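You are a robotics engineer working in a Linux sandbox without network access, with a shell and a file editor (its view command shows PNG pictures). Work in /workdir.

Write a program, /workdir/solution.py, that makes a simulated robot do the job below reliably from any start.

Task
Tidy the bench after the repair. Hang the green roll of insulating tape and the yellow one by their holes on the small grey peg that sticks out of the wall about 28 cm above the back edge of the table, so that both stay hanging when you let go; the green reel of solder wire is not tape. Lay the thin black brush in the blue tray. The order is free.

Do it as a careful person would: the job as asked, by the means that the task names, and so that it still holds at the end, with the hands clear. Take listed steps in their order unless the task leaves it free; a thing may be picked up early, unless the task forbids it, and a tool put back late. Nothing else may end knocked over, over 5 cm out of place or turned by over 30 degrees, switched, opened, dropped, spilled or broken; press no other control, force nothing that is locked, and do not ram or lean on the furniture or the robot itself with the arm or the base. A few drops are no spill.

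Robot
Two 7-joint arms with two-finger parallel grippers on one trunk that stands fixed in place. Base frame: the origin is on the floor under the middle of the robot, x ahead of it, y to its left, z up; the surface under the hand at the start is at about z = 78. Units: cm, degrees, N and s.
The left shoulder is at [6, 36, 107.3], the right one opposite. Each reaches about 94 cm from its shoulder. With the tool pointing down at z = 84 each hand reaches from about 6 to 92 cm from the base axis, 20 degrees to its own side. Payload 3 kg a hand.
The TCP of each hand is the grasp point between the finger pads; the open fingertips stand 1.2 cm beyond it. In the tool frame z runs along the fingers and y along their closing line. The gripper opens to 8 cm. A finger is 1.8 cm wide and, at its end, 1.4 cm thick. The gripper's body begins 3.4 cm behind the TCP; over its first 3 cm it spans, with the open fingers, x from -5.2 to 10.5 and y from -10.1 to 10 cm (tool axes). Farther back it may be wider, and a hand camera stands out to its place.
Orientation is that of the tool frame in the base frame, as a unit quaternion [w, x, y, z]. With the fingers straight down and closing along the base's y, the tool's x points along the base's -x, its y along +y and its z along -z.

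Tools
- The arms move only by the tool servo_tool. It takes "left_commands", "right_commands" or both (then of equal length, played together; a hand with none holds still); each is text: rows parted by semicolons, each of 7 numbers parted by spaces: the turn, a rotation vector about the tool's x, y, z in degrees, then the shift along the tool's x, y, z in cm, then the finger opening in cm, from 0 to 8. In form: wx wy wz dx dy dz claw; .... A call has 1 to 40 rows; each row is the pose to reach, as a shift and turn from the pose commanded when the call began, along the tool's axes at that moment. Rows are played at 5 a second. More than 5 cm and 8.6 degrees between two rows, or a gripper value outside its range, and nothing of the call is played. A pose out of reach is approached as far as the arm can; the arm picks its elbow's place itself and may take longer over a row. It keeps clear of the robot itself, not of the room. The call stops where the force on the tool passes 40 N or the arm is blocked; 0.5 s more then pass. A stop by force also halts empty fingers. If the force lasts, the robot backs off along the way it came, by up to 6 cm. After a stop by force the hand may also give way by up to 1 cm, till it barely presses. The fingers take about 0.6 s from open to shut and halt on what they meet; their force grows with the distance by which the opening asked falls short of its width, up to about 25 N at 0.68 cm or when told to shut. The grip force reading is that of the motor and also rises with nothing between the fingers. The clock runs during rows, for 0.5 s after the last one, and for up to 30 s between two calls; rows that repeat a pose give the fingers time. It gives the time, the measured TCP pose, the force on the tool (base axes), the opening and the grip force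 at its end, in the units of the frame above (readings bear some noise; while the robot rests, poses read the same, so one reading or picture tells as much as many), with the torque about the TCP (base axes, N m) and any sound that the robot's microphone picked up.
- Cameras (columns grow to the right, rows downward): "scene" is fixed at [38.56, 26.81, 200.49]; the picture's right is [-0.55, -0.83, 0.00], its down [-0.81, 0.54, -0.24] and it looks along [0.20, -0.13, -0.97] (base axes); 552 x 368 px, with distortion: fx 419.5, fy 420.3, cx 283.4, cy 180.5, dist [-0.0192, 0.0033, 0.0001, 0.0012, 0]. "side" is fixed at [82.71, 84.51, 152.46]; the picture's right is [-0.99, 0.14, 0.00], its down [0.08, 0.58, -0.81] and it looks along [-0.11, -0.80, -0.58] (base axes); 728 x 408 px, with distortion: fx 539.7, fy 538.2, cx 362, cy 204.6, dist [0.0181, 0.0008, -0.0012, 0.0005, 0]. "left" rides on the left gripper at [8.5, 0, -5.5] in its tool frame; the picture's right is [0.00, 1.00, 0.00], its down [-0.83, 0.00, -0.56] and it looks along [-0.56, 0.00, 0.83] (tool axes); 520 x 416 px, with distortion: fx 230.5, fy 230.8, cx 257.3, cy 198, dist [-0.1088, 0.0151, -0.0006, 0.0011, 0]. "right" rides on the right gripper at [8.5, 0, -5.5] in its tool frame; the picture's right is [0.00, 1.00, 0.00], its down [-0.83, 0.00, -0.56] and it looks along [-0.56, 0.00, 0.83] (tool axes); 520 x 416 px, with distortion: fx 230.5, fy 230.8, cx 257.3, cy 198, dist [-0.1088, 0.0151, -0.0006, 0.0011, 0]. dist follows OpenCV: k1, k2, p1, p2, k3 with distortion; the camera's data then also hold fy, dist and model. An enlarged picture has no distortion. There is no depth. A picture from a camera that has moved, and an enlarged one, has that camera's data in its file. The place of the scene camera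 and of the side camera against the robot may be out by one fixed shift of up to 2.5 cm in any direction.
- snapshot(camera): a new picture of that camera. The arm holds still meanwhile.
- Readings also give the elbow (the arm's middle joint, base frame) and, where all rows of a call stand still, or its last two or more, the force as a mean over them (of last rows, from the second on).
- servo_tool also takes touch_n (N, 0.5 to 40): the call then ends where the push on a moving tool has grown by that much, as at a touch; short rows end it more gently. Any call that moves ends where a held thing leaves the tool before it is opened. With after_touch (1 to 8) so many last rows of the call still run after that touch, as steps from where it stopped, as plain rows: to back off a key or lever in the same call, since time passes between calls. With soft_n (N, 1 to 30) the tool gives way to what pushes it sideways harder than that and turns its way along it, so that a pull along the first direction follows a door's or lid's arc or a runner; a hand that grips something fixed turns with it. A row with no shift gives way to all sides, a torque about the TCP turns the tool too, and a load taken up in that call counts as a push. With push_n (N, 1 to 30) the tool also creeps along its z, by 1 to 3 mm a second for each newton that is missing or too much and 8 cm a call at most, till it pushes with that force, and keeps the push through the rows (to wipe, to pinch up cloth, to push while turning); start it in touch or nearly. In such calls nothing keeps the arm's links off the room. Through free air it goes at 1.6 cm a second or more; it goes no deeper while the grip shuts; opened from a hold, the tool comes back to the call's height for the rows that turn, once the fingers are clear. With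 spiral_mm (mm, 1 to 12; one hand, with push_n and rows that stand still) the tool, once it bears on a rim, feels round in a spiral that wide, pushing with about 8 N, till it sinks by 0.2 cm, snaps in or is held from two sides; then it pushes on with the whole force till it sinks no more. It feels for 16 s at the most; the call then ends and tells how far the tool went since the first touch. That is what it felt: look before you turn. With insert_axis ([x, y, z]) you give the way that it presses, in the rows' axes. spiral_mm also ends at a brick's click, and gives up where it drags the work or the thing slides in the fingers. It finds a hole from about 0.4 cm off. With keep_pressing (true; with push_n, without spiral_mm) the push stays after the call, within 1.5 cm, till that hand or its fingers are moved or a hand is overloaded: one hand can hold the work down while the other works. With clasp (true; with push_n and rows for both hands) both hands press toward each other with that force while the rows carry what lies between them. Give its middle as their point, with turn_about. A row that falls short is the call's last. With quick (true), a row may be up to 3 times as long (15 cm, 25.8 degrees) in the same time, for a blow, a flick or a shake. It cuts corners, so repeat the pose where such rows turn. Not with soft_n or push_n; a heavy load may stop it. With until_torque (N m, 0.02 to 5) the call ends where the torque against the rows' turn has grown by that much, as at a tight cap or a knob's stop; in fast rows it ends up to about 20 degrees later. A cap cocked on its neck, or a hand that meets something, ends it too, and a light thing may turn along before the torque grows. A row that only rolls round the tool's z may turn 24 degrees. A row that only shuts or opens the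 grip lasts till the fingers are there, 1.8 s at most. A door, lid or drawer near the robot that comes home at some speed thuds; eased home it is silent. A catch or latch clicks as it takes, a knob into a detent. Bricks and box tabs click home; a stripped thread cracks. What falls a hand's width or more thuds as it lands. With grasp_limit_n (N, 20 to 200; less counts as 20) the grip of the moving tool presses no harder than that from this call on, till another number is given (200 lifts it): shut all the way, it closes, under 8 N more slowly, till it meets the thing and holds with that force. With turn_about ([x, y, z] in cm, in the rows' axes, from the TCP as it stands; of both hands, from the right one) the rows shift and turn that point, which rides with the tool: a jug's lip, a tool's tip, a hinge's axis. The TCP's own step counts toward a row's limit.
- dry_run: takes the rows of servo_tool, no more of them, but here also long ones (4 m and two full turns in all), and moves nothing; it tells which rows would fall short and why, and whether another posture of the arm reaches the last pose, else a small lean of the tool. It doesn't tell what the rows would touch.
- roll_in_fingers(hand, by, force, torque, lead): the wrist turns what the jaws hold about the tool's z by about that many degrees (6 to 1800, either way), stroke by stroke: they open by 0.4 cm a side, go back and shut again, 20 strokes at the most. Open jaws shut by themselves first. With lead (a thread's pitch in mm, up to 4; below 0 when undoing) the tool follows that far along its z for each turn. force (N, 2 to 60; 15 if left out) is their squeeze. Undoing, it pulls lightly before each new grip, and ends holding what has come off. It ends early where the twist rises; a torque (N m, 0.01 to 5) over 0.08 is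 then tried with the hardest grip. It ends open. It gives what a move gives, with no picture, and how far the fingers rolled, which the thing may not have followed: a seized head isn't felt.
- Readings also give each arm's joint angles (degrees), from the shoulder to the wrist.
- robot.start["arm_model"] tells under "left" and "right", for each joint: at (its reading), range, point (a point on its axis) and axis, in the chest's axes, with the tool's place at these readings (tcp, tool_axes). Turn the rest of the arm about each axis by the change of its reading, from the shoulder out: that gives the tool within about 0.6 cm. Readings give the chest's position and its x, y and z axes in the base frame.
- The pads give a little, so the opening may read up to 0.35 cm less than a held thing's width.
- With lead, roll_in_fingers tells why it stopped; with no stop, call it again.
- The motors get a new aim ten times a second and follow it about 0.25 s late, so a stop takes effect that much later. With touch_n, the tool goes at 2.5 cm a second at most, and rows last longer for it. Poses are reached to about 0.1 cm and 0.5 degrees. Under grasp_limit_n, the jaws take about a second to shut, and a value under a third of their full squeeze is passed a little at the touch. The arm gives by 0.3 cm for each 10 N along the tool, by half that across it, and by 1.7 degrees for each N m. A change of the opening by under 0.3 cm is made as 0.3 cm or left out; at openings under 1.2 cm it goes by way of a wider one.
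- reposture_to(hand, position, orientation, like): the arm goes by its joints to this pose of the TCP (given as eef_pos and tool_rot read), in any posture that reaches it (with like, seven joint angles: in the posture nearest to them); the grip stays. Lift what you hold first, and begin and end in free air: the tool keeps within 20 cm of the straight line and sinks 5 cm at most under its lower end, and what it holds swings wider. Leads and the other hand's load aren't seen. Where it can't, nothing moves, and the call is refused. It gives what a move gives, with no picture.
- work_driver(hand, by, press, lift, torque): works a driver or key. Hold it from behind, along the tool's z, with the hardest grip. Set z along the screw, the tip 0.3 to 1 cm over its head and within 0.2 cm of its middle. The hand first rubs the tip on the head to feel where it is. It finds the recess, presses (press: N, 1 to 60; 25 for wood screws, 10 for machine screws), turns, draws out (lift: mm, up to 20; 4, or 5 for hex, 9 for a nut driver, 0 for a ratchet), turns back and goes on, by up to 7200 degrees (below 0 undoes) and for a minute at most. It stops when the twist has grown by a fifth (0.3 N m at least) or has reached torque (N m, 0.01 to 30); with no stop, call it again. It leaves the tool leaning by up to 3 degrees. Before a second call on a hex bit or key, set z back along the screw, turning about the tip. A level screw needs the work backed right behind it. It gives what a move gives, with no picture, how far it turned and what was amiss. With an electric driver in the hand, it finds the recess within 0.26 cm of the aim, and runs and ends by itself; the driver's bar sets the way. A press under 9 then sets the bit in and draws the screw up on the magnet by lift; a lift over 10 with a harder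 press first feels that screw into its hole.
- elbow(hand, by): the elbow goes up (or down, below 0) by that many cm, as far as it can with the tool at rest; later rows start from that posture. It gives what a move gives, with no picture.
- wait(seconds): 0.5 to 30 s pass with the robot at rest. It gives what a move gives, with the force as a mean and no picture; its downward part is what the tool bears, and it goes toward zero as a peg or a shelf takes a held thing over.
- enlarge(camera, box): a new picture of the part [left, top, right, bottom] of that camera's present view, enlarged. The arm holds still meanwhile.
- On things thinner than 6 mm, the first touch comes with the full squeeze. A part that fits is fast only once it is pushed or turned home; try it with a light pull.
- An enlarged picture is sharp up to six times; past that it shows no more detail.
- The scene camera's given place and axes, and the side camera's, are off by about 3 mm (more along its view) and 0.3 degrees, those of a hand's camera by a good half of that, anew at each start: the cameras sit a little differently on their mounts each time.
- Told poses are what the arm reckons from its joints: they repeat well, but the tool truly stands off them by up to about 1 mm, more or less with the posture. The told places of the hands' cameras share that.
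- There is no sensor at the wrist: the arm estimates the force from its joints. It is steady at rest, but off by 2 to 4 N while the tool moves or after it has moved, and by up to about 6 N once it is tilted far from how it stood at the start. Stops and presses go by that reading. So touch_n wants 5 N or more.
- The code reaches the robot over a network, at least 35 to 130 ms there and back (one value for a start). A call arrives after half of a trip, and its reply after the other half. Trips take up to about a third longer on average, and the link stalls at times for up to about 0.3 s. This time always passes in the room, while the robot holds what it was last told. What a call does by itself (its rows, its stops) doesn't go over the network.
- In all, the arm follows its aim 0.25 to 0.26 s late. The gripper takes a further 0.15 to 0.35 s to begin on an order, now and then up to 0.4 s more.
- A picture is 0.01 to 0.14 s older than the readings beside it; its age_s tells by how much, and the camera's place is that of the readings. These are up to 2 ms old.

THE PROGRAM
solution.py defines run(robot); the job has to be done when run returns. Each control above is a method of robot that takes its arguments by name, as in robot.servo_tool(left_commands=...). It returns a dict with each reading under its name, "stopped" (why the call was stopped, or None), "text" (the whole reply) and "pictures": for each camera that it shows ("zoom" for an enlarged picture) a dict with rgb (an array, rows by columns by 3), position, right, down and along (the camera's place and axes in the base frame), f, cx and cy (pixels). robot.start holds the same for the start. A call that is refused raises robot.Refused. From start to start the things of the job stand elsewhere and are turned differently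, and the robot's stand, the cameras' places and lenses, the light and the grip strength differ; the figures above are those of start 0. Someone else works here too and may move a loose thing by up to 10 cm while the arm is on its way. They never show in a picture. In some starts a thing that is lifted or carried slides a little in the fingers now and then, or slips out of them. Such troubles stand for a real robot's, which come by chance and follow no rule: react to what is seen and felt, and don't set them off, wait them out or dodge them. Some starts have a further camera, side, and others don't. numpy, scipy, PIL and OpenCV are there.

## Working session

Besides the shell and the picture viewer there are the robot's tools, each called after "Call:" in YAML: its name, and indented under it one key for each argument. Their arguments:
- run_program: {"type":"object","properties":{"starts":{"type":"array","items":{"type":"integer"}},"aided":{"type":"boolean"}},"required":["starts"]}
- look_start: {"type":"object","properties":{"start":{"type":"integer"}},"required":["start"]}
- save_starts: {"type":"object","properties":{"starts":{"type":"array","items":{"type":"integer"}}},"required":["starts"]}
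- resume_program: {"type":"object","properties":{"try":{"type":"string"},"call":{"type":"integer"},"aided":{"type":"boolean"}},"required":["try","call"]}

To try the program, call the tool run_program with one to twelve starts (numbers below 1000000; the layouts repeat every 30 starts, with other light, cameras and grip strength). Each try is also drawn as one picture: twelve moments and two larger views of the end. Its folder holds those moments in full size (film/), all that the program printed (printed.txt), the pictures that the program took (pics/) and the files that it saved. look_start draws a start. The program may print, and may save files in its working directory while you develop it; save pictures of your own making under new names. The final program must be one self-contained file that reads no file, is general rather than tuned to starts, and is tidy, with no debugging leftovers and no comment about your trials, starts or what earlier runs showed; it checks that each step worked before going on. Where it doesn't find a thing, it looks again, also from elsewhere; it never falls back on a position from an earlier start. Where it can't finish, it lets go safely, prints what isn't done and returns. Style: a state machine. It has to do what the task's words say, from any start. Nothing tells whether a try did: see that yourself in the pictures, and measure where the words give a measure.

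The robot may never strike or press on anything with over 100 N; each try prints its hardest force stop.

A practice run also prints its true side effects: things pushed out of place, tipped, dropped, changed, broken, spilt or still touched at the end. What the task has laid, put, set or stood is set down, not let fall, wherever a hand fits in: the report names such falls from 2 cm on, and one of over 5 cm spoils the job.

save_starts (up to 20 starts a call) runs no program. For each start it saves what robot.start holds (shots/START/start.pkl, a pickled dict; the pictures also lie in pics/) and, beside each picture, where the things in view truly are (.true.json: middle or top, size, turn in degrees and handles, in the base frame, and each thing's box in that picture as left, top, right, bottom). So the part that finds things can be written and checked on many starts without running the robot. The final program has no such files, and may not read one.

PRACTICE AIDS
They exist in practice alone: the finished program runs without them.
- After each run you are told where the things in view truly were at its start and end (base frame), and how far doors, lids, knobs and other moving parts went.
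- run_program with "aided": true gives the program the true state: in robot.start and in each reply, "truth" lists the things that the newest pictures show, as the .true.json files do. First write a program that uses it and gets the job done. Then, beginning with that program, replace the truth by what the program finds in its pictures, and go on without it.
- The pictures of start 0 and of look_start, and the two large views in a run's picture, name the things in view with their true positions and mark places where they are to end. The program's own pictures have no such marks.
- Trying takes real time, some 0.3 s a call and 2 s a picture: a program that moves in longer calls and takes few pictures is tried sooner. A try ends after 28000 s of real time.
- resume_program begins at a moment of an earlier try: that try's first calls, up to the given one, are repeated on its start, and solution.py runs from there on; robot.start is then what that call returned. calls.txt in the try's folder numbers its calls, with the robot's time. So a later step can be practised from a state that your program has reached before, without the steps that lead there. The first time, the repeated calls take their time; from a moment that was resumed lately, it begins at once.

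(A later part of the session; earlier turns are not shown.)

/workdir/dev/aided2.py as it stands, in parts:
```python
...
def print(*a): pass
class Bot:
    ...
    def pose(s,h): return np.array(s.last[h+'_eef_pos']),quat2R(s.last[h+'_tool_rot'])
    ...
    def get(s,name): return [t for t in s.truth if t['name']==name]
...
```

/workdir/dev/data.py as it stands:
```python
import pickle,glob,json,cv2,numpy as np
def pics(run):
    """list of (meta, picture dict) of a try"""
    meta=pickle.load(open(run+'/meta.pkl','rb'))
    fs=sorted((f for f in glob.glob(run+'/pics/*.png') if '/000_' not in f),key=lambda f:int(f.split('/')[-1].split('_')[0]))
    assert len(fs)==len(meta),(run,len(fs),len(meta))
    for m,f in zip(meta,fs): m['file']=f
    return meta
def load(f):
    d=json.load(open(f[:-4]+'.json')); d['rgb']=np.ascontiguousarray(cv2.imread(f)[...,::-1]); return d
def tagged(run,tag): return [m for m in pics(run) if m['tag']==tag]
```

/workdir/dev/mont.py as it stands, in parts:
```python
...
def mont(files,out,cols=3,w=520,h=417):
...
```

```bash
cd /workdir && mkdir -p dev/parts && cat > dev/parts/a_base.py <<'E'
"""Hang both rolls of insulating tape on the wall peg and lay the brush in the blue tray.

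The left hand hangs the rolls and the right hand lays the brush. Things are found by fitting their
shapes to camera pictures, and are looked at again before every grip and every release.
Units are cm, degrees and N. Places are in the base frame unless said otherwise.
"""
import itertools
from typing import NamedTuple

import cv2
import numpy as np
from scipy import ndimage
from scipy.spatial.transform import Rotation

X, Y, UP = np.eye(3)
TABLE_Z = 78.0
PEG_Z = TABLE_Z + 28.0

ROLL_RADIUS, ROLL_HALF, CORE_RADIUS, HOLE_RADIUS = 3.1, 0.95, 2.03, 1.7
BRUSH_HALF, BRUSH_RADIUS, BRUSH_HEIGHT = 7.75, 0.55, 0.75
TRAY_HALF, TRAY_RIM, TRAY_FLOOR = np.array([10.0, 13.0]), 3.5, 0.3
FLANGE_RADIUS, ROD_RADIUS = 1.4, 0.3
PEG_BEND, PEG_TIP = (6.55, 0.4), (7.77, 1.4)  # out from the flange, and up


# ---------------------------------------------------------------- geometry

def unit(v):
    return v / np.maximum(np.linalg.norm(v, axis=-1, keepdims=True), 1e-9)


def angle(a, b):
    return np.degrees(np.arccos(np.clip(unit(a) @ unit(b), -1, 1)))


def turn(axis, degrees):
    return Rotation.from_rotvec(unit(axis) * degrees, degrees=True).as_matrix()


def heading(degrees):
    return turn(UP, degrees) @ X


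def orient(yaw=0, pitch=0, roll=0):
    """Tool axes as columns: fingers down, rolled, pitched forward, then yawed."""
    return turn(UP, yaw) @ turn(Y, -pitch) @ np.diag([-1.0, 1, -1]) @ turn(UP, roll)


def ring(axis, count):
    """Unit vectors all round an axis."""
    first = unit(np.cross(axis, np.eye(3)[np.argmin(np.abs(axis))]))
    t = np.linspace(0, 2 * np.pi, count, endpoint=False)[:, None]
    return np.cos(t) * first + np.sin(t) * np.cross(axis, first)


def level_grid(centre, half, step, z):
    """Points of a level square; rows run along x and columns along y."""
    ticks = np.arange(-half, half + step / 2, step)
    x, y = np.meshgrid(centre[0] + ticks, centre[1] + ticks, indexing='ij')
    return np.stack([x, y, np.full_like(x, z)], -1)


class Pose(NamedTuple):
    """A place of the TCP with the tool's axes as columns."""
    at: np.ndarray
    axes: np.ndarray

    def to_tool(self, points):
        return (points - self.at) @ self.axes

    def to_base(self, points):
        return self.at + np.asarray(points) @ self.axes.T

    def backed(self, distance):
        return Pose(self.at - distance * self.axes[:, 2], self.axes)

    def raised(self, distance):
        return Pose(self.at + distance * UP, self.axes)


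class Thing(NamedTuple):
    """A roll, the brush, the peg's flange or the tray, with how well the pictures bear it out."""
    centre: np.ndarray
    axis: np.ndarray
    score: float = 0.0


def finger_boxes(opening):
    """The fingers as boxes (low corner, high corner) in the tool frame."""
    inner = opening / 2
    boxes = [((-0.95, inner, -1.0), (0.95, inner + 1.45, 1.2)),
             ((-1.1, inner + 0.4, -3.4), (1.1, inner + 2.7, -1.0))]
    mirrored = [((lo[0], -hi[1], lo[2]), (hi[0], -lo[1], hi[2])) for lo, hi in boxes]
    return np.array(boxes + mirrored)


BODY_BOXES = np.array([((-2.6, -10.2, -5.0), (2.6, 10.2, -3.4)),     # palm
                       ((-3.3, -10.4, -11.0), (3.3, 10.4, -5.0)),
                       ((-5.3, -3.0, -11.0), (10.6, 3.0, -3.4)),     # camera and its bracket
                       ((-6.0, -6.0, -25.0), (6.0, 6.0, -11.0))])    # wrist


# ---------------------------------------------------------------- pictures

class View:
    """A picture with its camera model. `clear` marks the pixels that the camera's own hand leaves free."""

    def __init__(self, picture, gain=1.0, hand=None, opening=8.0):
        self.rgb = cv2.GaussianBlur(picture['rgb'].astype(np.float32), (0, 0), 0.6) * np.float32(gain)
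        self.eye = np.array(picture['position'], float)
        self.axes = np.array([picture['right'], picture['down'], picture['along']], float)
        self.focal = np.array([picture['f'], picture.get('fy', picture['f'])], float)
        self.middle = np.array([picture['cx'], picture['cy']], float)
        self.lens = np.array(picture.get('dist', np.zeros(5)), float)
        self.size = np.array(self.rgb.shape[1::-1])
        self.clear = np.ones(self.rgb.shape[:2], np.float32)
        if hand is not None:
            self._hide_hand(hand, opening)

    def _hide_hand(self, hand, opening):
        u, v = np.meshgrid(np.arange(0, self.size[0], 2.0), np.arange(0, self.size[1], 2.0))
        rays, eye = self.rays(np.stack([u, v], -1)) @ hand.axes, hand.to_tool(self.eye)
        hit = np.zeros(u.shape, bool)
        for box in [*finger_boxes(opening), BODY_BOXES[0]]:
            enter, leave = np.sort((box - eye)[:, None, None] / (rays + 1e-9), axis=0)
            hit |= (enter.max(-1) < leave.min(-1)) & (leave.min(-1) > 0)
        hit = ndimage.binary_dilation(hit, iterations=2)
        self.clear = cv2.resize(np.float32(~hit), tuple(self.size), interpolation=cv2.INTER_NEAREST)

    def project(self, points):
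        """Pixels of points; far outside the picture for points that the camera can't see."""
        local = (points - self.eye) @ self.axes.T
        x, y = np.moveaxis(local[..., :2] / np.maximum(local[..., 2:], 1e-3), -1, 0)
        r2 = np.minimum(x * x + y * y, 4.0)
        k1, k2, p1, p2, k3 = self.lens
        radial = 1 + r2 * (k1 + r2 * (k2 + r2 * k3))
        bent = np.stack([x * radial + 2 * p1 * x * y + p2 * (r2 + 2 * x * x),
                         y * radial + 2 * p2 * x * y + p1 * (r2 + 2 * y * y)], -1)
        return np.where((r2 < 4.0)[..., None], bent * self.focal + self.middle, -1e4)

    def rays(self, pixels):
        pixels = np.asarray(pixels, float)
        matrix = np.array([[self.focal[0], 0, self.middle[0]], [0, self.focal[1], self.middle[1]], [0, 0, 1]])
        flat = cv2.undistortPoints(pixels.reshape(-1, 1, 2), matrix, self.lens).reshape(pixels.shape)
        return unit(np.concatenate([flat, np.ones_like(flat[..., :1])], -1) @ self.axes)

    def on_level(self, pixel, z):
        ray = self.rays(pixel)
        return self.eye + ray * (z - self.eye[2]) / min(ray[2], -1e-3)

    def pixel_size(self, point):
        return max((point - self.eye) @ self.axes[2], 1.0) / self.focal[0]

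    def sample(self, image, points):
        """Values of an image of this view at the points; zero outside it."""
        pixels = self.project(points).astype(np.float32)
        values = cv2.remap(image, pixels.reshape(-1, pixels.shape[-2], 2), None, cv2.INTER_LINEAR)
        return values.reshape(pixels.shape[:-1] + image.shape[2:])

    def sees(self, points):
        return self.sample(self.clear, points) > 0.99

    def share(self, mask, points):
        """The share of the visible points that fall on a mask."""
        seen = self.sees(points)
        return float(self.sample(np.float32(mask), points)[seen].mean()) if seen.any() else 0.0


def white_gain(picture):
    """Channel gains that turn the palm, at the foot of a hand camera's picture, neutral."""
    height, width = picture['rgb'].shape[:2]
    palm = np.median(picture['rgb'][height - 20:height - 4, width // 8:-width // 8].reshape(-1, 3), axis=0) + 1
    return np.clip(palm.mean() / palm, 0.85, 1.18)


def signed_distance(mask):
    """Pixels to the edge of a mask, below zero inside it."""
    outside, inside = (cv2.distanceTransform(np.uint8(m), cv2.DIST_L2, cv2.DIST_MASK_PRECISE) for m in (~mask, mask))
    return cv2.GaussianBlur(np.clip(np.where(mask, 0.5 - inside, outside - 0.5), -300, 300), (0, 0), 0.8)


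def fit_outline(outline, start, fields, hold_z=0.0, hold_axis=0.0, reach=1.0):
    """Moves a thing until its outline lies on the edges in all views.

    `fields` pairs each view with its distance to the edges. `hold_z` and `hold_axis` keep the
    height and the tilt near their first values, and `reach` is how far off the start may be.
    """
    centre, axis = start.centre.copy(), start.axis.copy()
    probes = np.vstack([np.zeros(3), 0.03 * np.eye(3)])[:, None]
    for tolerance in np.geomspace(reach, 0.12, 16):
        normal, pull = np.diag([0.3, 0.3, 0.3, 2, 2, 2]), np.zeros(6)
        for view, field in fields:
            points = outline(centre, axis, view.eye)
            points = points[view.sees(points)]
            if len(points) < 8:
                continue
            values = view.sample(field, points + probes) * view.pixel_size(centre)
            slope = np.clip((values[1:] - values[0]).T / 0.03, -1.5, 1.5)
            rows = np.hstack([slope, np.cross(points - centre, slope)])
            weighted = rows.T / (1 + (values[0] / tolerance) ** 2) ** 2
            normal, pull = normal + weighted @ rows, pull - weighted @ values[0]
        tilt = np.hstack([np.zeros(3), np.cross(axis, UP)])
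        normal[2, 2] += hold_z
        pull[2] += hold_z * (start.centre[2] - centre[2])
        if abs(start.axis[2]) > 0.99:
            normal[3:5, 3:5] += hold_axis * np.eye(2)
            pull[3:] += hold_axis * np.cross(axis, start.axis)
        else:
            normal += hold_axis * np.outer(tilt, tilt)
            pull += hold_axis * tilt * (start.axis[2] - axis[2])
        step = np.linalg.solve(normal, pull)
        centre, axis = centre + step[:3], Rotation.from_rotvec(step[3:]).apply(axis)
    return Thing(centre, axis)


def outline_match(points, view, field, slack=0.15):
    """The share of the visible outline points that lie on an edge."""
    points = points[view.sees(points)]
    if len(points) < 8:
        return 0.0
    return float(np.mean(np.abs(view.sample(field, points)) < 0.8 + slack / view.pixel_size(points.mean(0))))
E
cat > dev/parts/b_roll.py <<'E'


# ---------------------------------------------------------------- the rolls

def tape_mask(view, colour):
    red, green, blue = np.moveaxis(view.rgb, -1, 0)
    if colour == 'green':
        return (green - np.maximum(red, blue)) / (green + 6) > 0.13
    warm = np.minimum(red, green)
    return ((warm - blue) / (warm + 6) > 0.45) & (green > 0.7 * red) & (green < 1.15 * red)


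def near_face(centre, axis, eye):
    """The middle of the roll's face that is turned to the eye."""
    return centre + ROLL_HALF * axis * np.sign((eye - centre) @ axis + 1e-9)


def roll_silhouette(centre, axis, eye):
    out = ring(axis, 60)
    wall_seen = out @ (eye - centre) > ROLL_RADIUS
    rims = []
    for side in (axis, -axis):
        face_seen = side @ (eye - centre) > ROLL_HALF
        rims.append(centre + ROLL_HALF * side + ROLL_RADIUS * out[wall_seen != face_seen])
    return np.vstack(rims)


def roll_core(centre, axis, eye):
    return near_face(centre, axis, eye) + CORE_RADIUS * ring(axis, 40)


def roll_outline(centre, axis, eye):
    if abs(unit(eye - centre) @ axis) < 0.2:
        return roll_silhouette(centre, axis, eye)
    return np.vstack([roll_silhouette(centre, axis, eye), roll_core(centre, axis, eye)])


class RollFinder:
    """Finds the roll of one colour in some views: a ring of the right size round a card core."""

    def __init__(self, views, colour):
        self.views = views
        self.masks = [tape_mask(view, colour) for view in views]
        self.fields = [(view, signed_distance(mask)) for view, mask in zip(views, self.masks)]

    def rate(self, roll):
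        """From 0 to 1: how well the views that face the roll show its rim, tape and core."""
        marks, weights = [], []
        for (view, field), mask in zip(self.fields, self.masks):
            shape = roll.centre, roll.axis, view.eye
            facing = abs(unit(view.eye - roll.centre) @ roll.axis)
            face, out = near_face(*shape), ring(roll.axis, 40)
            seen = view.sees(face + ROLL_RADIUS * out).mean()
            if facing < 0.2 or seen < 0.4:
                continue
            red, _, blue = np.moveaxis(view.rgb, -1, 0)
            tape = view.share(mask, face + (ROLL_RADIUS + CORE_RADIUS) / 2 * out)
            hollow = 1 - view.share(mask, face + 0.8 * HOLE_RADIUS * out)
            card = view.share(red > 1.1 * blue, face + (CORE_RADIUS + HOLE_RADIUS) / 2 * out)
            rim = outline_match(roll_silhouette(*shape), view, field)
            core = outline_match(roll_core(*shape), view, field)
            marks.append(np.sqrt(rim * core) * np.sqrt(tape * hollow) * (0.6 + 0.4 * card))
            weights.append(facing * seen)
        return float(np.average(marks, weights=weights)) if marks else 0.0

    def fit(self, guess, **holds):
        roll = fit_outline(roll_outline, guess, self.fields, **holds)
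        return roll._replace(score=self.rate(roll))

    def patches(self, near, within):
        """Where the patches of the colour that are large enough would lie, at the height of `near`."""
        places = []
        for view, mask in zip(self.views, self.masks):
            count, labels, stats, middles = cv2.connectedComponentsWithStats(np.uint8(mask & (view.clear > 0)))
            for label in range(1, count):
                if stats[label, cv2.CC_STAT_AREA] < 30:
                    continue
                holes, found = ndimage.label(ndimage.binary_fill_holes(labels == label) & ~mask)
                pixels = [middles[label]] + [np.argwhere(holes == k).mean(0)[::-1] for k in range(1, min(found, 4) + 1)]
                for pixel in pixels:
                    place = view.on_level(pixel, near[2])
                    area = stats[label, cv2.CC_STAT_AREA] * view.pixel_size(place) ** 2
                    if area > 4 and np.linalg.norm(place - near) < within:
                        if all(np.linalg.norm(place - other) > 0.8 for other in places):
                            places.append(place)
        return places

    def search(self, near, within):
        """The best roll round a place on the bench: lying flat on the table, or else in any pose."""
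        places = self.patches(np.array([near[0], near[1], TABLE_Z + 1.5]), within)
        flat = [Thing(np.array([*place[:2], TABLE_Z + ROLL_HALF]), UP) for place in places]
        rolls = [self.fit(guess, hold_z=1e3, hold_axis=1e4) for guess in flat]
        best = max(rolls, key=lambda roll: roll.score, default=Thing(near, UP))
        if best.score > 0.85:
            return best
        eye = self.views[0].eye
        for place in places:
            for z, tilt, turns in ((2.5, 0, 1), (6, 0, 1), (2, 30, 4), (3.1, 75, 8)):
                centre = eye + (place - eye) * (TABLE_Z + z - eye[2]) / (place[2] - eye[2])
                for yaw in np.arange(turns) * 360 / turns:
                    roll = self.fit(Thing(centre, turn(heading(yaw), tilt) @ UP), reach=1.5)
                    if roll.score > best.score + 0.03 and roll.centre[2] > TABLE_Z + ROLL_HALF - 0.6:
                        best = roll
        return best._replace(axis=best.axis * np.sign(best.axis[2] + 1e-9))
E
cat > dev/tst.py <<'E'
import sys,glob,time,json,pickle; sys.path.insert(0,'/workdir/dev')
from data import *; from mont import mont
for f in sorted(glob.glob('/workdir/dev/parts/*.py')): exec(compile(open(f).read(),f,'exec'))
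np.set_printoptions(precision=2,suppress=True,linewidth=220)
RUNS=[f'/workdir/runs/006_start{s}' for s in [4]+list(range(9,20))]
_g={}
def q2R(q): return Rotation.from_quat([*q[1:],q[0]]).as_matrix()
def V(m):
    cam=m['camera']; run=m['file'].split('/pics/')[0]
    if cam not in ('left','right'): return View(load(m['file']))
    if (run,cam) not in _g: _g[run,cam]=white_gain(load(f'{run}/pics/000_{cam}.png'))
    return View(load(m['file']),_g[run,cam],HP(m),m[cam+'_width'])
def HP(m): return Pose(np.array(m[m['camera']+'_eef_pos']),q2R(m[m['camera']+'_tool_rot']))
def TR(m,name): return [t for t in m['truth'] or [] if t['name']==name]
def draw(v,ptsets,mask=None):
    im=np.clip(v.rgb*(0.5+0.5*v.clear[...,None]),0,255).astype(np.uint8)[...,::-1].copy()
    if mask is not None: im[mask&~ndimage.binary_erosion(mask)]=(255,255,255)
    for P in ptsets:
        for u in v.project(P): cv2.circle(im,(int(round(u[0])),int(round(u[1]))),1,(255,0,255),-1)
    return im
E
cat > /tmp/a.py <<'E'
exec(open('/workdir/dev/tst.py').read())
ims=[]
for run in RUNS:
    M=pics(run); out=[]
    for tags in (['rolls'],['st0'],['st0','st1','st2'],['hover'],['low']):
        ms=[[m for m in M if m['tag']==t][0] for t in tags]; vs=[V(m) for m in ms]
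        for col,k in (('green',0),('yellow',1)):
            tr=np.array(TR(ms[0],'insulating tape')[k]['centre']) if len(TR(ms[0],'insulating tape'))>k else np.zeros(3)
            if tags[0] in('low','hover') and k: continue
            t=time.time(); F=RollFinder(vs,col); r=F.search(np.array([68,20,79.]),50); t=time.time()-t
            fr=F.fit(r)
            out.append(f'{r.score:.2f} {np.linalg.norm(r.centre-tr):.2f}/{fr.centre[2]-tr[2]:5.2f}/{angle(fr.axis,UP):.0f}')
            if run==RUNS[-1]: ims.append(draw(vs[0],[roll_outline(r.centre,r.axis,vs[0].eye)],F.masks[0]))
    print(run[-7:],' | '.join(out))
mont(ims[:2]+ims[4:],'/workdir/view/m.png',3,520,416)
E
time python3 /tmp/a.py
```

```text
_start4 1.00 0.25/-0.47/4 | 1.00 0.21/-0.47/6 | 0.97 0.16/-0.07/4 | 1.00 0.15/ 0.20/7 | 0.97 0.19/ 0.04/3 | 0.98 0.17/ 0.06/5 | 0.97 0.20/-0.07/2 | 0.99 0.15/ 0.01/1
_start9 1.00 0.18/ 0.08/6 | 1.00 0.28/ 0.06/1 | 1.00 0.20/ 0.35/4 | 0.97 0.28/ 0.48/7 | 0.99 0.19/ 0.34/3 | 0.95 0.26/ 0.30/4 | 0.99 0.14/ 0.28/2 | 1.00 0.39/ 0.31/1
start10 1.00 0.14/-0.53/6 | 0.97 0.05/-1.24/7 | 1.00 0.16/-0.00/6 | 1.00 0.11/ 0.10/3 | 0.99 0.16/ 0.13/3 | 0.94 0.10/ 0.10/5 | 1.00 0.23/ 0.08/3 | 1.00 0.30/ 0.21/1
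start11 0.97 0.18/-0.82/7 | 0.88 0.23/-1.48/9 | 1.00 0.15/-0.12/6 | 1.00 0.13/ 0.06/4 | 0.98 0.16/-0.13/4 | 0.96 0.14/-0.10/6 | 0.96 0.15/-0.14/3 | 1.00 0.15/ 0.01/2
start12 1.00 0.29/-0.50/7 | 1.00 0.35/-0.77/8 | 0.97 0.32/-0.04/5 | 1.00 0.36/ 0.19/6 | 0.99 0.27/-0.03/3 | 1.00 0.32/ 0.00/3 | 0.97 0.25/ 0.02/2 | 1.00 0.21/ 0.09/2
start13 1.00 0.16/-0.35/4 | 0.94 0.13/-0.77/7 | 0.98 0.19/-0.04/6 | 1.00 0.18/ 0.12/5 | 0.99 0.19/-0.10/4 | 0.97 0.18/-0.08/4 | 1.00 0.16/-0.13/2 | 1.00 0.14/-0.03/1
start14 1.00 0.05/-0.36/5 | 1.00 0.07/-0.23/5 | 0.97 0.10/-0.05/5 | 0.99 0.12/ 0.27/5 | 0.99 0.08/ 0.01/3 | 0.99 0.09/ 0.14/3 | 1.00 0.05/-0.07/2 | 1.00 0.10/ 0.10/1
start15 1.00 0.11/-0.61/4 | 0.93 0.22/-0.99/7 | 0.95 0.18/-0.39/4 | 1.00 0.28/-0.03/7 | 0.95 0.19/-0.35/3 | 0.99 0.29/-0.29/5 | 0.92 0.11/-0.34/2 | 0.86 0.18/-0.31/1
start16 1.00 0.35/-0.33/6 | 1.00 0.34/-0.50/6 | 0.98 0.30/ 0.00/3 | 0.99 0.32/ 0.28/7 | 0.99 0.25/ 0.04/3 | 0.98 0.27/ 0.12/5 | 0.97 0.14/ 0.08/2 | 1.00 0.17/ 0.08/1
start17 1.00 0.18/-0.23/4 | 1.00 0.18/-0.24/2 | 1.00 0.21/ 0.13/2 | 1.00 0.21/ 0.36/8 | 1.00 0.19/ 0.16/2 | 0.98 0.19/ 0.17/3 | 1.00 0.15/ 0.02/2 | 1.00 0.16/ 0.08/1
start18 1.00 0.15/-0.74/6 | 1.00 0.23/-0.87/6 | 0.93 0.20/ 0.03/9 | 1.00 0.28/ 0.29/2 | 0.95 0.17/ 0.11/7 | 0.95 0.24/ 0.22/4 | 0.97 0.18/ 0.10/3 | 1.00 0.21/ 0.25/1
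start19 1.00 0.35/ 0.14/4 | 0.99 0.24/-0.01/5 | 1.00 0.25/ 0.37/3 | 1.00 0.16/ 0.57/8 | 1.00 0.28/ 0.31/3 | 0.97 0.20/ 0.33/3 | 1.00 0.33/ 0.31/2 | 1.00 0.37/ 0.35/1
real	0m14.047s
user	0m14.060s
sys	0m0.421s
```

View /workdir/view/m.png

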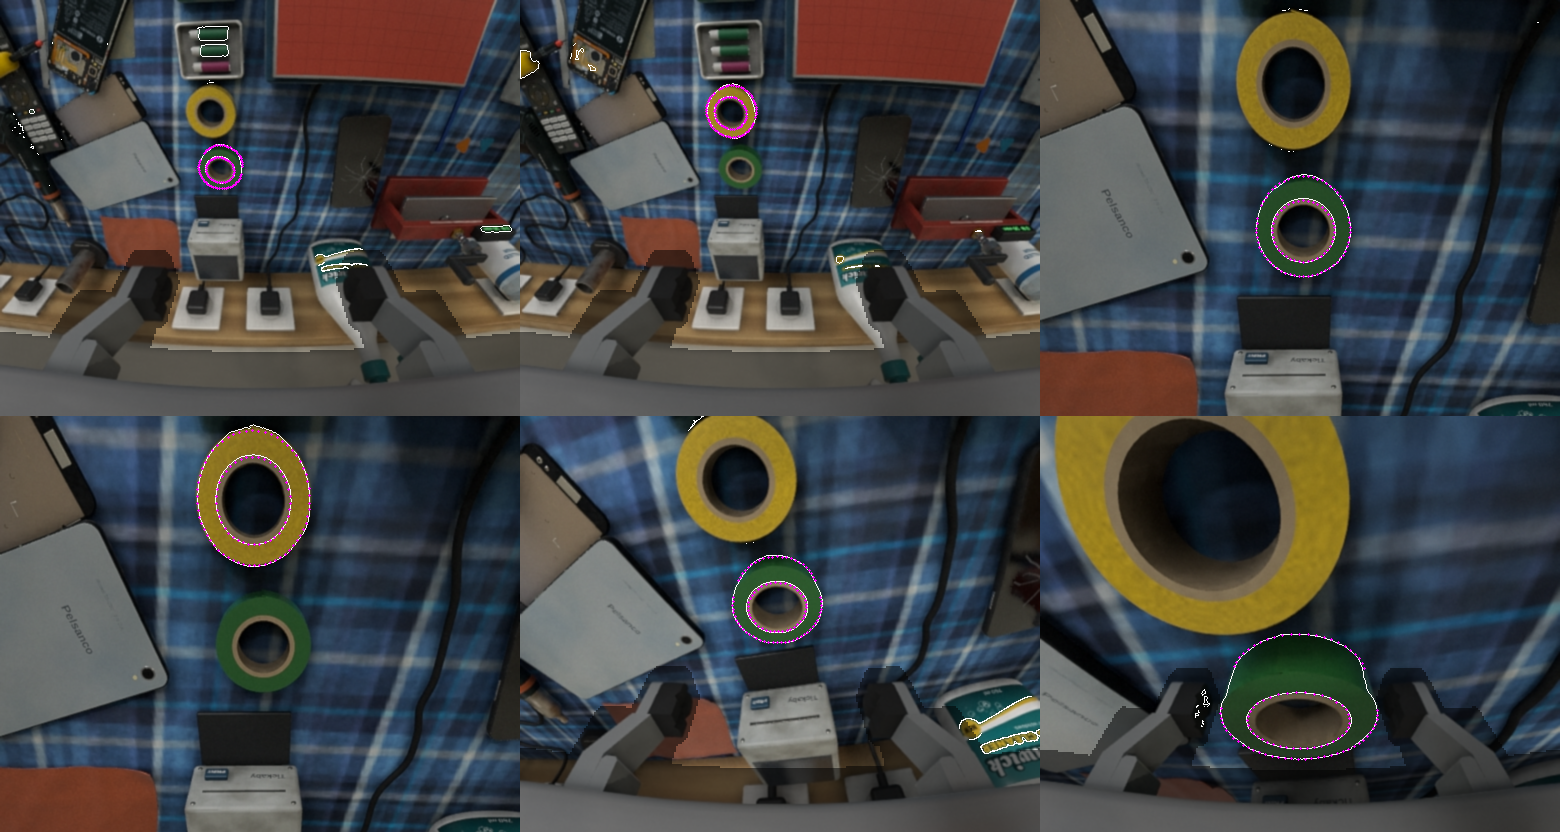

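```bash
cd /workdir && sed -i 's/BODY_BOXES = np.array(\[((-2.6, -10.2, -5.0), (2.6, 10.2, -3.4)),     # palm/BODY_BOXES = np.array([((-2.4, -10.2, -5.0), (2.4, 10.2, -3.7)),     # palm/' dev/parts/a_base.py && cat > /tmp/a.py <<'E'
exec(open('/workdir/dev/tst.py').read())
FS=[]
for run in RUNS[::2]:
    M=pics(run)
    for tags,cols in ((['st0','st1','st2'],(0,1)),(['hover'],(0,)),(['low'],(0,))):
        ms=[[m for m in M if m['tag']==t][0] for t in tags]; vs=[V(m) for m in ms]
        for k in cols:
            FS.append((RollFinder(vs,('green','yellow')[k]),np.array(TR(ms[0],'insulating tape')[k]['centre'])))
for ROLL_RADIUS,ROLL_HALF,CORE_RADIUS in [(3.1,.95,2.03),(3.1,.85,2.03),(3.1,.75,2.03),(3.05,.85,2.0),(3.1,.85,2.0),(3.1,.85,2.06)]:
    o=[]
    for F,tr in FS:
        r=F.fit(Thing(tr,UP)); o.append([angle(r.axis,UP),r.centre[2]+ROLL_HALF-79.9,np.mean([np.abs(v.sample(f,roll_outline(r.centre,r.axis,v.eye))*v.pixel_size(r.centre)).clip(0,.2).mean()*10 for v,f in F.fields])])
    print(ROLL_RADIUS,ROLL_HALF,CORE_RADIUS,np.array(o).reshape(-1,4,3).mean(0).T.ravel())
E
time python3 /tmp/a.py
```

```text
3.1 0.95 2.03 [ 3.75  4.22  2.15  1.25 -0.    0.05 -0.02  0.07  0.4   0.41  0.37  0.29]
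3.1 0.85 2.03 [2.9  3.58 1.47 0.88 0.03 0.06 0.04 0.13 0.39 0.4  0.35 0.38]
3.1 0.75 2.03 [2.33 3.04 1.04 0.77 0.05 0.06 0.09 0.15 0.38 0.39 0.37 0.52]
3.05 0.85 2.0 [3.61 3.34 1.49 0.88 0.24 0.28 0.25 0.21 0.41 0.4  0.34 0.36]
3.1 0.85 2.0 [4.07 4.24 2.17 1.14 0.05 0.11 0.05 0.14 0.45 0.44 0.43 0.4 ]
3.1 0.85 2.06 [ 1.8   3.4   0.89  0.66 -0.01  0.    0.01  0.12  0.36  0.43  0.3   0.4 ]
real	0m6.136s
user	0m6.076s
sys	0m0.284s
```

```bash
cd /workdir && sed -i 's/^ROLL_RADIUS, ROLL_HALF, CORE_RADIUS, HOLE_RADIUS = .*/ROLL_RADIUS, ROLL_HALF, CORE_RADIUS, HOLE_RADIUS = 3.1, 0.9, 2.07, 1.7/' dev/parts/a_base.py && cat > /tmp/a.py <<'E'
exec(open('/workdir/dev/tst.py').read())
ims=[]
for run in RUNS:
    M=pics(run); out=[]
    for tag in ('pre','threaded','opened','hung'):
        for k,m in enumerate([m for m in M if m['tag']==tag][-2:]):
            v=V(m); H=HP(m); col=('green','yellow')[k]
            F=RollFinder([v],col); pg=np.array(TR(m,'tape peg')[0]['top'])
            g=Thing(H.to_base([0,0,.7]),H.axes[:,2]) if tag in('pre','threaded') else Thing(np.array([100.5,pg[1],104.9]),X)
            r=F.fit(g)
            e=min(np.linalg.norm(r.centre-t['centre']) for t in TR(m,'insulating tape'))
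            out.append(f'{r.score:.2f} {e:.2f}/{angle(r.axis,g.axis):2.0f}')
            if run==RUNS[-1]: ims.append(draw(v,[roll_outline(r.centre,r.axis,v.eye)],F.masks[0]))
    print(run[-7:],' | '.join(out))
mont(ims,'/workdir/view/m.png',4,480,384)
ims=[]
for s in range(0,20,2):
    out=[]
    for cam in ('scene','side','left','right'):
        f=f'/workdir/shots/{s}/pics/000_{cam}.png'
        if not glob.glob(f): continue
        p=load(f); v=View(p,white_gain(p) if cam in('left','right') else 1)
        T=[t for t in json.load(open(f[:-4]+'.true.json'))['things'] if t['name']=='insulating tape']
        for col in ('green','yellow'):
            F=RollFinder([v],col); t=time.time()
            r=F.search(np.array([60,0,79.]),100)
            e=min([np.linalg.norm(r.centre-t['centre']) for t in T]+[99])
            r2=F.search(np.array([75,-50,79.]),40)
            out.append(f'{cam[:2]}{col[0]} {r.score:.2f} {e:.1f} fp{r2.score:.2f} {time.time()-t:.0f}s')
            if s==0 and cam=='right': ims.append(draw(v,[roll_outline(r2.centre,r2.axis,v.eye)],F.masks[0]))
    print(s,' | '.join(out))
mont(ims,'/workdir/view/m2.png',2,780,624)
E
time python3 /tmp/a.py
```

```text
_start4 1.00 0.16/ 1 | 0.55 0.14/ 4 | 0.92 0.19/ 1 | 0.52 0.24/ 9 | 0.93 0.09/ 5 | 0.93 0.16/ 5 | 0.90 0.10/ 5 | 0.93 0.20/ 5
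_start9 0.60 0.23/ 2 | 0.63 0.23/ 3 | 0.56 0.18/ 3 | 0.55 0.38/ 6 | 0.91 0.30/ 5 | 0.93 0.35/ 5 | 0.93 0.24/ 5 | 0.93 0.26/ 5
start10 1.00 0.35/ 1 | 0.81 0.29/ 1 | 0.82 0.25/ 1 | 0.68 0.34/ 2 | 0.95 0.26/ 5 | 0.94 0.25/ 5 | 0.96 0.20/ 5 | 0.94 0.21/ 4
start11 1.00 0.24/ 1 | 0.81 0.21/ 2 | 0.92 0.31/ 1 | 0.62 0.39/ 3 | 0.92 0.19/ 5 | 0.93 0.25/ 4 | 0.94 0.24/ 5 | 0.94 0.25/ 4
start12 1.00 0.34/ 1 | 0.04 2.79/35 | 0.86 0.28/ 1 | 0.15 0.43/33 | 0.91 0.27/ 4 | 0.79 0.41/ 4 | 0.95 0.28/ 5 | 0.94 0.24/ 4
start13 0.76 0.15/ 1 | 0.68 0.16/ 3 | 0.68 0.17/ 2 | 0.60 0.24/ 6 | 0.93 0.07/ 7 | 0.91 0.12/ 5 | 0.92 0.12/ 7 | 0.88 0.16/ 5
start14 0.64 0.13/ 1 | 0.55 0.17/ 5 | 0.61 0.06/ 2 | 0.50 0.10/ 6 | 0.88 0.10/ 7 | 0.83 0.19/ 5 | 0.95 0.08/ 7 | 0.92 0.11/ 5
start15 1.00 0.40/ 1 | 0.82 0.48/ 2 | 0.92 0.38/ 1 | 0.63 0.45/ 5 | 0.94 0.48/ 4 | 0.93 0.49/ 4 | 0.92 0.50/ 4 | 0.94 0.58/ 4
start16 0.96 0.24/ 1 | 0.48 0.22/ 3 | 0.85 0.29/ 2 | 0.42 0.32/ 7 | 0.95 0.16/ 5 | 0.93 0.22/ 5 | 0.93 0.18/ 5 | 0.93 0.21/ 5
start17 1.00 0.11/ 1 | 0.60 0.22/ 4 | 0.92 0.11/ 1 | 0.53 0.14/ 6 | 0.95 0.11/ 5 | 0.90 0.14/ 5 | 0.91 0.14/ 5 | 0.90 0.15/ 5
start18 1.00 0.43/ 1 | 1.00 0.39/ 1 | 0.93 0.38/ 1 | 0.94 0.50/ 2 | 0.93 0.33/ 5 | 0.94 0.33/ 4 | 0.91 0.33/ 5 | 0.94 0.30/ 4
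start19 0.97 0.38/ 1 | 0.73 0.36/ 2 | 0.85 0.37/ 1 | 0.52 0.31/ 5 | 0.93 0.39/ 4 | 0.89 0.41/ 5 | 0.92 0.42/ 5 | 0.91 0.37/ 5
0 scg 1.00 2.5 fp0.00 0s | scy 1.00 2.4 fp0.05 0s | sig 1.00 1.9 fp0.00 0s | siy 1.00 1.8 fp0.34 1s | leg 1.00 0.3 fp0.00 0s | ley 0.91 0.1 fp0.12 0s | rig 1.00 0.2 fp0.00 0s | riy 0.93 0.2 fp0.06 0s
2 scg 1.00 1.1 fp0.00 0s | scy 0.91 0.9 fp0.04 1s | sig 0.88 2.1 fp0.00 0s | siy 0.59 1.0 fp0.37 1s | leg 1.00 0.2 fp0.00 0s | ley 1.00 0.2 fp0.00 0s | rig 0.97 0.3 fp0.00 0s | riy 0.89 0.3 fp0.22 1s
4 scg 1.00 1.0 fp0.00 0s | scy 0.95 0.9 fp0.00 0s | sig 1.00 1.8 fp0.00 0s | siy 0.68 1.9 fp0.22 2s | leg 1.00 0.3 fp0.00 0s | ley 0.98 0.3 fp0.00 0s | rig 0.97 0.6 fp0.11 0s | riy 0.86 0.7 fp0.23 1s
6 scg 1.00 1.9 fp0.06 0s | scy 0.98 1.8 fp0.20 1s | sig 1.00 1.0 fp0.00 0s | siy 0.77 1.0 fp0.48 2s | leg 1.00 0.5 fp0.00 0s | ley 0.99 0.3 fp0.00 0s | rig 1.00 0.5 fp0.00 0s | riy 0.97 0.4 fp0.07 1s
8 scg 1.00 0.9 fp0.00 0s | scy 0.99 0.8 fp0.20 1s | sig 1.00 0.9 fp0.00 0s | siy 0.87 1.1 fp0.06 0s | leg 1.00 0.3 fp0.00 0s | ley 0.64 0.5 fp0.00 0s | rig 0.97 0.4 fp0.00 0s | riy 0.97 0.5 fp0.25 1s
10 scg 1.00 1.8 fp0.03 0s | scy 0.92 1.7 fp0.07 0s | sig 0.99 1.3 fp0.00 0s | siy 0.48 1.5 fp0.09 1s | leg 1.00 0.1 fp0.00 0s | ley 0.54 0.7 fp0.00 0s | rig 0.99 0.3 fp0.00 0s | riy 0.84 0.4 fp0.13 1s
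12 scg 0.99 0.9 fp0.09 0s | scy 0.98 0.8 fp0.04 1s | sig 0.91 0.8 fp0.00 0s | siy 0.46 3.3 fp0.09 1s | leg 0.99 0.4 fp0.00 0s | ley 0.64 0.6 fp0.00 0s | rig 0.93 0.3 fp0.00 0s | riy 0.91 0.3 fp0.46 0s
14 scg 1.00 1.9 fp0.00 0s | scy 0.94 1.9 fp0.16 1s | sig 1.00 2.3 fp0.10 0s | siy 0.93 2.2 fp0.00 0s | leg 1.00 0.1 fp0.00 0s | ley 0.99 0.1 fp0.00 0s | rig 0.98 0.7 fp0.00 0s | riy 0.89 0.8 fp0.05 1s
16 scg 0.96 1.6 fp0.00 0s | scy 0.90 1.7 fp0.00 0s | sig 0.98 2.6 fp0.00 0s | siy 0.58 1.9 fp0.09 1s | leg 1.00 0.3 fp0.00 0s | ley 0.94 0.4 fp0.00 0s | rig 1.00 0.4 fp0.00 0s | riy 0.98 0.4 fp0.44 1s
18 scg 1.00 2.3 fp0.12 0s | scy 0.96 2.4 fp0.22 1s | sig 0.97 0.3 fp0.00 0s | siy 0.42 3.6 fp0.00 0s | leg 1.00 0.0 fp0.00 0s | ley 0.65 0.3 fp0.00 0s | rig 0.97 0.2 fp0.06 0s | riy 0.99 0.1 fp0.19 0s
real	0m42.931s
user	0m42.922s
sys	0m0.529s
```

View /workdir/view/m.png

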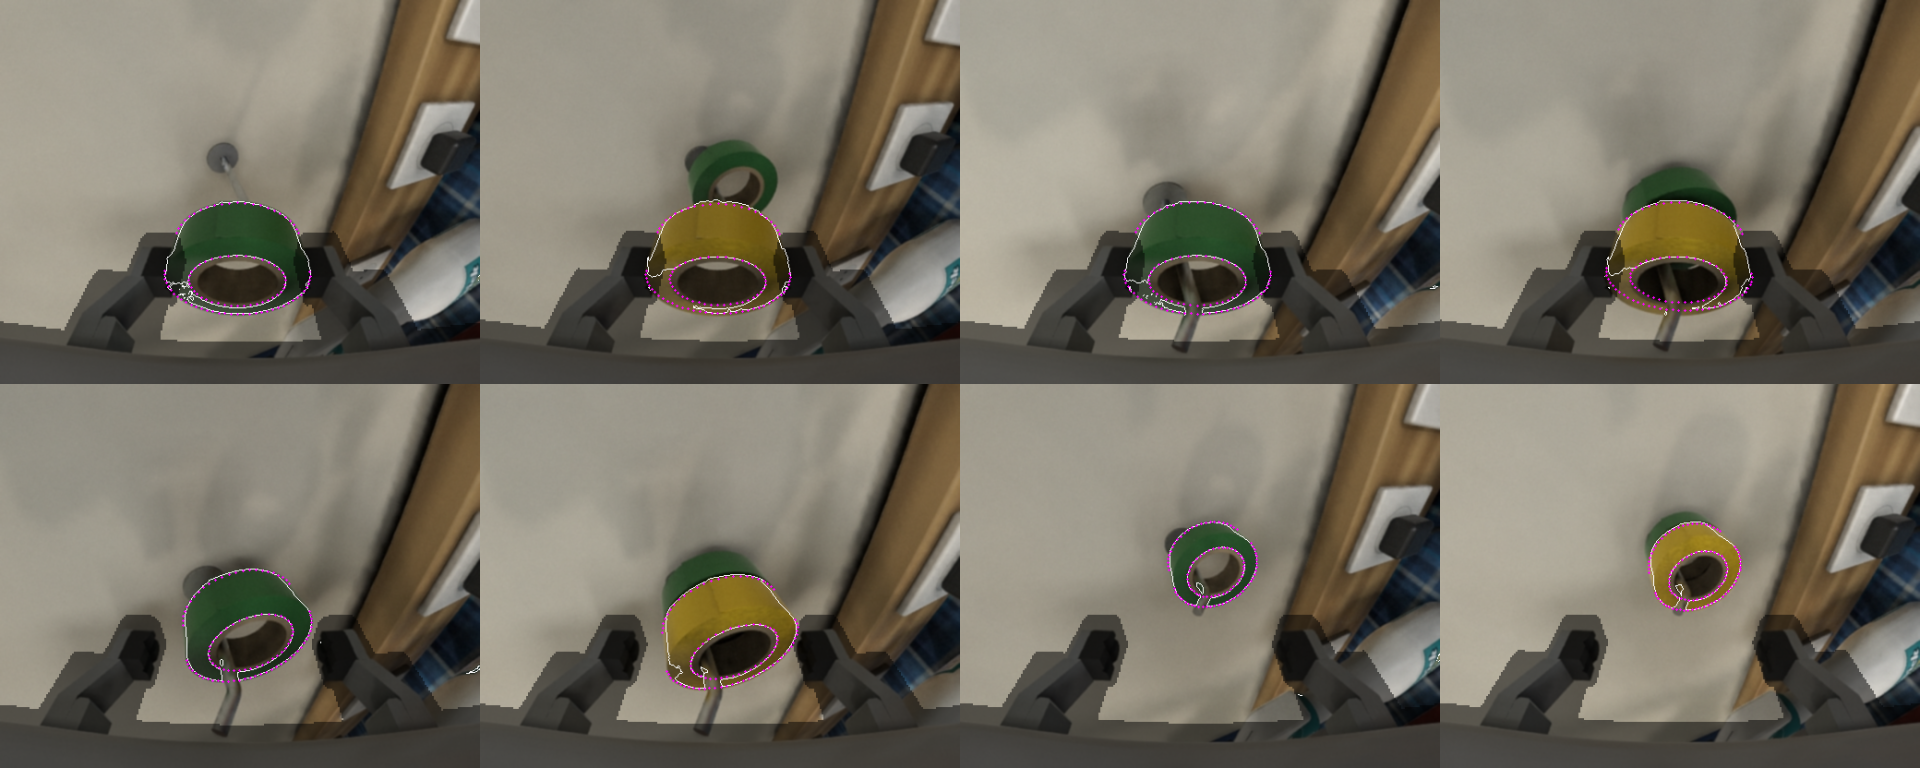

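View /workdir/view/m2.png

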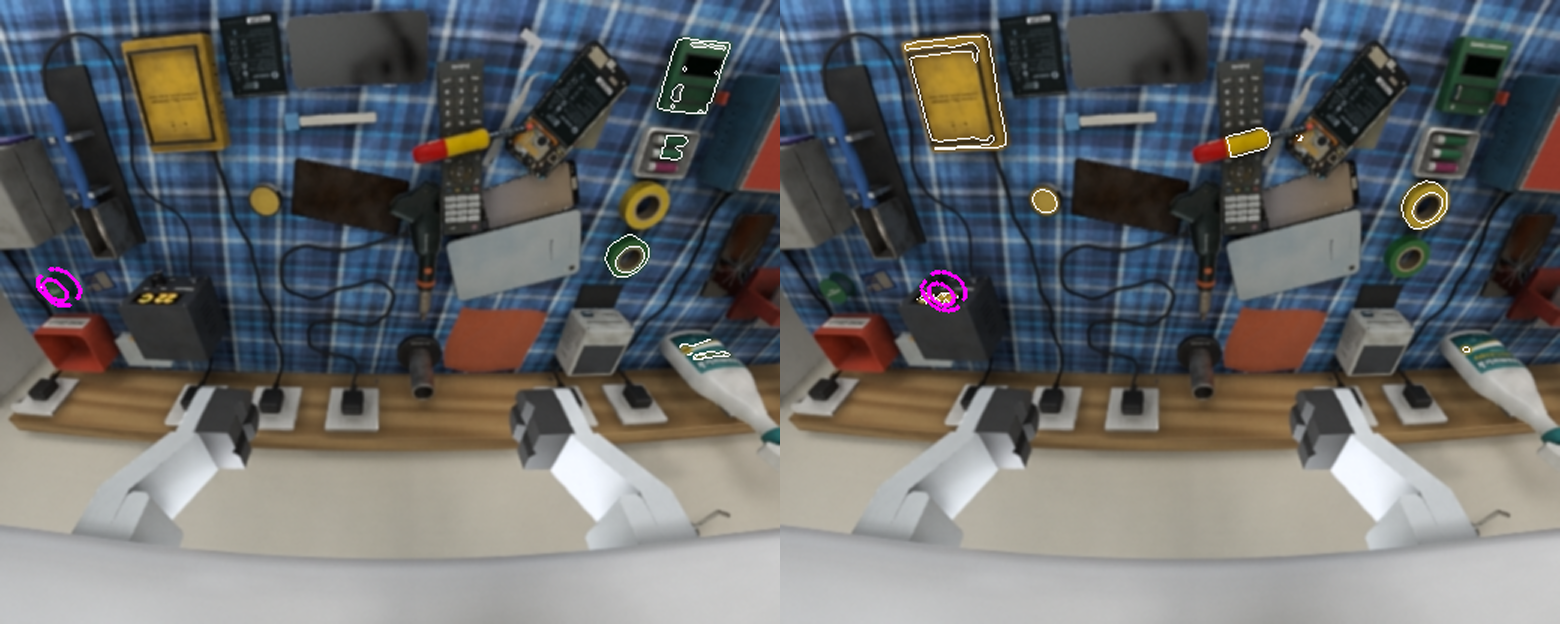

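```bash
cd /workdir && cat > /tmp/a.py <<'E'
exec(open('/workdir/dev/tst.py').read())
S={}
for run in RUNS:
    M=pics(run)
    for tag in ('low','lifted','pre','threaded','opened'):
        for k,m in enumerate([m for m in M if m['tag']==tag][-2:]):
            v=V(m); H=HP(m); col=('green','yellow')[k]
            if tag!='opened' and tag!='low' and m['left_width']<5.5: continue
            F=RollFinder([v],col); pg=np.array(TR(m,'tape peg')[0]['top'])
            g=Thing(H.to_base([0,0,.7]),H.axes[:,2]) if tag!='opened' else Thing(np.array([100.5,pg[1],104.9]),X)
            r=F.fit(g)
            if tag in('pre','threaded'): r=g
            elif r.score<.6: continue
            f=near_face(r.centre,r.axis,v.eye); o=ring(r.axis,60)
            for nm,P in (('tape',f+2.6*o),('core',f+1.86*o)):
                if nm=='core' and tag in('pre','threaded'): 
                    r2=F.fit(g)
                    if r2.score<.55: continue
                    P=near_face(r2.centre,r2.axis,v.eye)+1.86*ring(r2.axis,60)
                S.setdefault((col,nm,tag),[]).append(v.sample(v.rgb,P)[v.sees(P)])
pic=np.full((600,1200,3),255,np.uint8)
for (col,nm,tag),L in sorted(S.items()):
    c=np.vstack(L); r,g,b=c.T
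    sat=(np.minimum(r,g)-b)/(np.minimum(r,g)+6); gr=g/r; gn=(g-np.maximum(r,b))/(g+6)
    pc=lambda a:np.percentile(a,[3,15,50,85,97])
    print(col,nm,tag,'sat',pc(sat),'g/r',pc(gr),'green',pc(gn),'G',pc(g).round())
    for a,bb in zip(gr,(g-b)/(g+6)): cv2.circle(pic,(int((a-.4)*700),int(580-bb*600)),1,{'tape':(0,160,0) if col=='green' else (0,200,255),'core':(200,0,200)}[nm],-1)
for a in np.arange(.5,2.1,.1): cv2.putText(pic,f'{a:.1f}',(int((a-.4)*700),595),0,.4,(0,0,0))
for a in np.arange(0,1,.1): cv2.putText(pic,f'{a:.1f}',(0,int(580-a*600)),0,.4,(0,0,0))
cv2.imwrite('/workdir/view/m.png',pic)
E
time python3 /tmp/a.py
```

```text
green core lifted sat [0.19 0.2  0.22 0.23 0.25] g/r [0.85 0.86 0.87 0.89 0.9 ] green [-0.16 -0.15 -0.14 -0.12 -0.1 ] G [ 66.  72.  87. 104. 123.]
green core low sat [0.2  0.21 0.22 0.23 0.25] g/r [0.85 0.86 0.87 0.9  0.92] green [-0.16 -0.15 -0.14 -0.11 -0.08] G [ 64.  73.  84. 103. 127.]
green core opened sat [0.14 0.19 0.21 0.22 0.25] g/r [0.84 0.86 0.87 0.89 1.09] green [-0.17 -0.15 -0.13 -0.11  0.07] G [ 50.  61.  79. 102. 117.]
green core pre sat [0.19 0.2  0.21 0.23 0.26] g/r [0.83 0.86 0.87 0.89 0.9 ] green [-0.18 -0.15 -0.13 -0.12 -0.11] G [ 44.  55.  76.  94. 107.]
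green core threaded sat [0.17 0.19 0.2  0.23 0.28] g/r [0.82 0.86 0.88 0.89 0.97] green [-0.19 -0.15 -0.13 -0.11 -0.03] G [ 28.  49.  69.  90. 102.]
green tape lifted sat [-0.02  0.    0.03  0.06  0.1 ] g/r [1.24 1.37 1.53 1.87 1.94] green [0.18 0.25 0.31 0.42 0.44] G [ 52.  60.  70.  87. 116.]
green tape low sat [-0.02  0.    0.03  0.06  0.09] g/r [1.34 1.51 1.67 1.92 2.03] green [0.24 0.31 0.37 0.44 0.46] G [ 51.  56.  67.  82. 104.]
green tape opened sat [-0.06 -0.03  0.01  0.08  0.13] g/r [1.   1.33 1.71 1.94 2.08] green [-0.    0.23  0.38  0.43  0.45] G [ 46.  54.  68.  84. 102.]
green tape pre sat [-0.04 -0.02  0.03  0.13  0.24] g/r [0.89 1.07 1.36 1.88 1.99] green [-0.12  0.06  0.24  0.42  0.44] G [ 40.  53.  70.  97. 168.]
green tape threaded sat [-0.05 -0.02  0.04  0.14  0.23] g/r [0.9  1.03 1.34 1.88 1.99] green [-0.1   0.02  0.23  0.42  0.44] G [ 34.  52.  69.  96. 196.]
yellow core lifted sat [0.18 0.2  0.22 0.24 0.26] g/r [0.84 0.85 0.87 0.88 0.89] green [-0.17 -0.16 -0.15 -0.13 -0.12] G [ 61.  71.  84.  99. 113.]
yellow core low sat [0.19 0.2  0.22 0.24 0.26] g/r [0.84 0.85 0.87 0.88 0.89] green [-0.17 -0.16 -0.14 -0.13 -0.12] G [ 62.  70.  80.  91. 103.]
yellow core opened sat [0.19 0.2  0.22 0.25 0.37] g/r [0.83 0.85 0.87 0.88 0.89] green [-0.19 -0.17 -0.14 -0.13 -0.12] G [42. 56. 70. 87. 95.]
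yellow core pre sat [0.19 0.2  0.22 0.25 0.31] g/r [0.81 0.85 0.87 0.88 0.89] green [-0.21 -0.16 -0.14 -0.12 -0.11] G [35. 46. 69. 87. 94.]
yellow core threaded sat [0.19 0.2  0.22 0.27 0.35] g/r [0.74 0.84 0.87 0.89 0.9 ] green [-0.23 -0.16 -0.14 -0.12 -0.11] G [14. 41. 66. 85. 96.]
yellow tape lifted sat [0.37 0.46 0.59 0.7  0.73] g/r [0.8  0.81 0.83 0.85 0.88] green [-0.23 -0.22 -0.2  -0.17 -0.13] G [ 76.  85. 106. 132. 166.]
yellow tape low sat [0.41 0.51 0.64 0.71 0.74] g/r [0.8  0.81 0.82 0.84 0.87] green [-0.23 -0.22 -0.21 -0.18 -0.15] G [ 82.  89. 101. 119. 156.]
yellow tape opened sat [0.23 0.5  0.66 0.72 0.74] g/r [0.78 0.8  0.82 0.83 0.88] green [-0.26 -0.23 -0.21 -0.19 -0.13] G [ 62.  78.  96. 111. 120.]
yellow tape pre sat [0.1  0.34 0.51 0.71 0.73] g/r [0.81 0.82 0.83 0.87 0.97] green [-0.22 -0.21 -0.19 -0.14 -0.03] G [ 51.  81. 107. 127. 153.]
yellow tape threaded sat [0.08 0.28 0.49 0.7  0.73] g/r [0.81 0.82 0.83 0.88 0.97] green [-0.22 -0.21 -0.19 -0.13 -0.03] G [ 51.  74. 102. 127. 163.]
real	0m14.068s
user	0m14.054s
sys	0m0.455s
```

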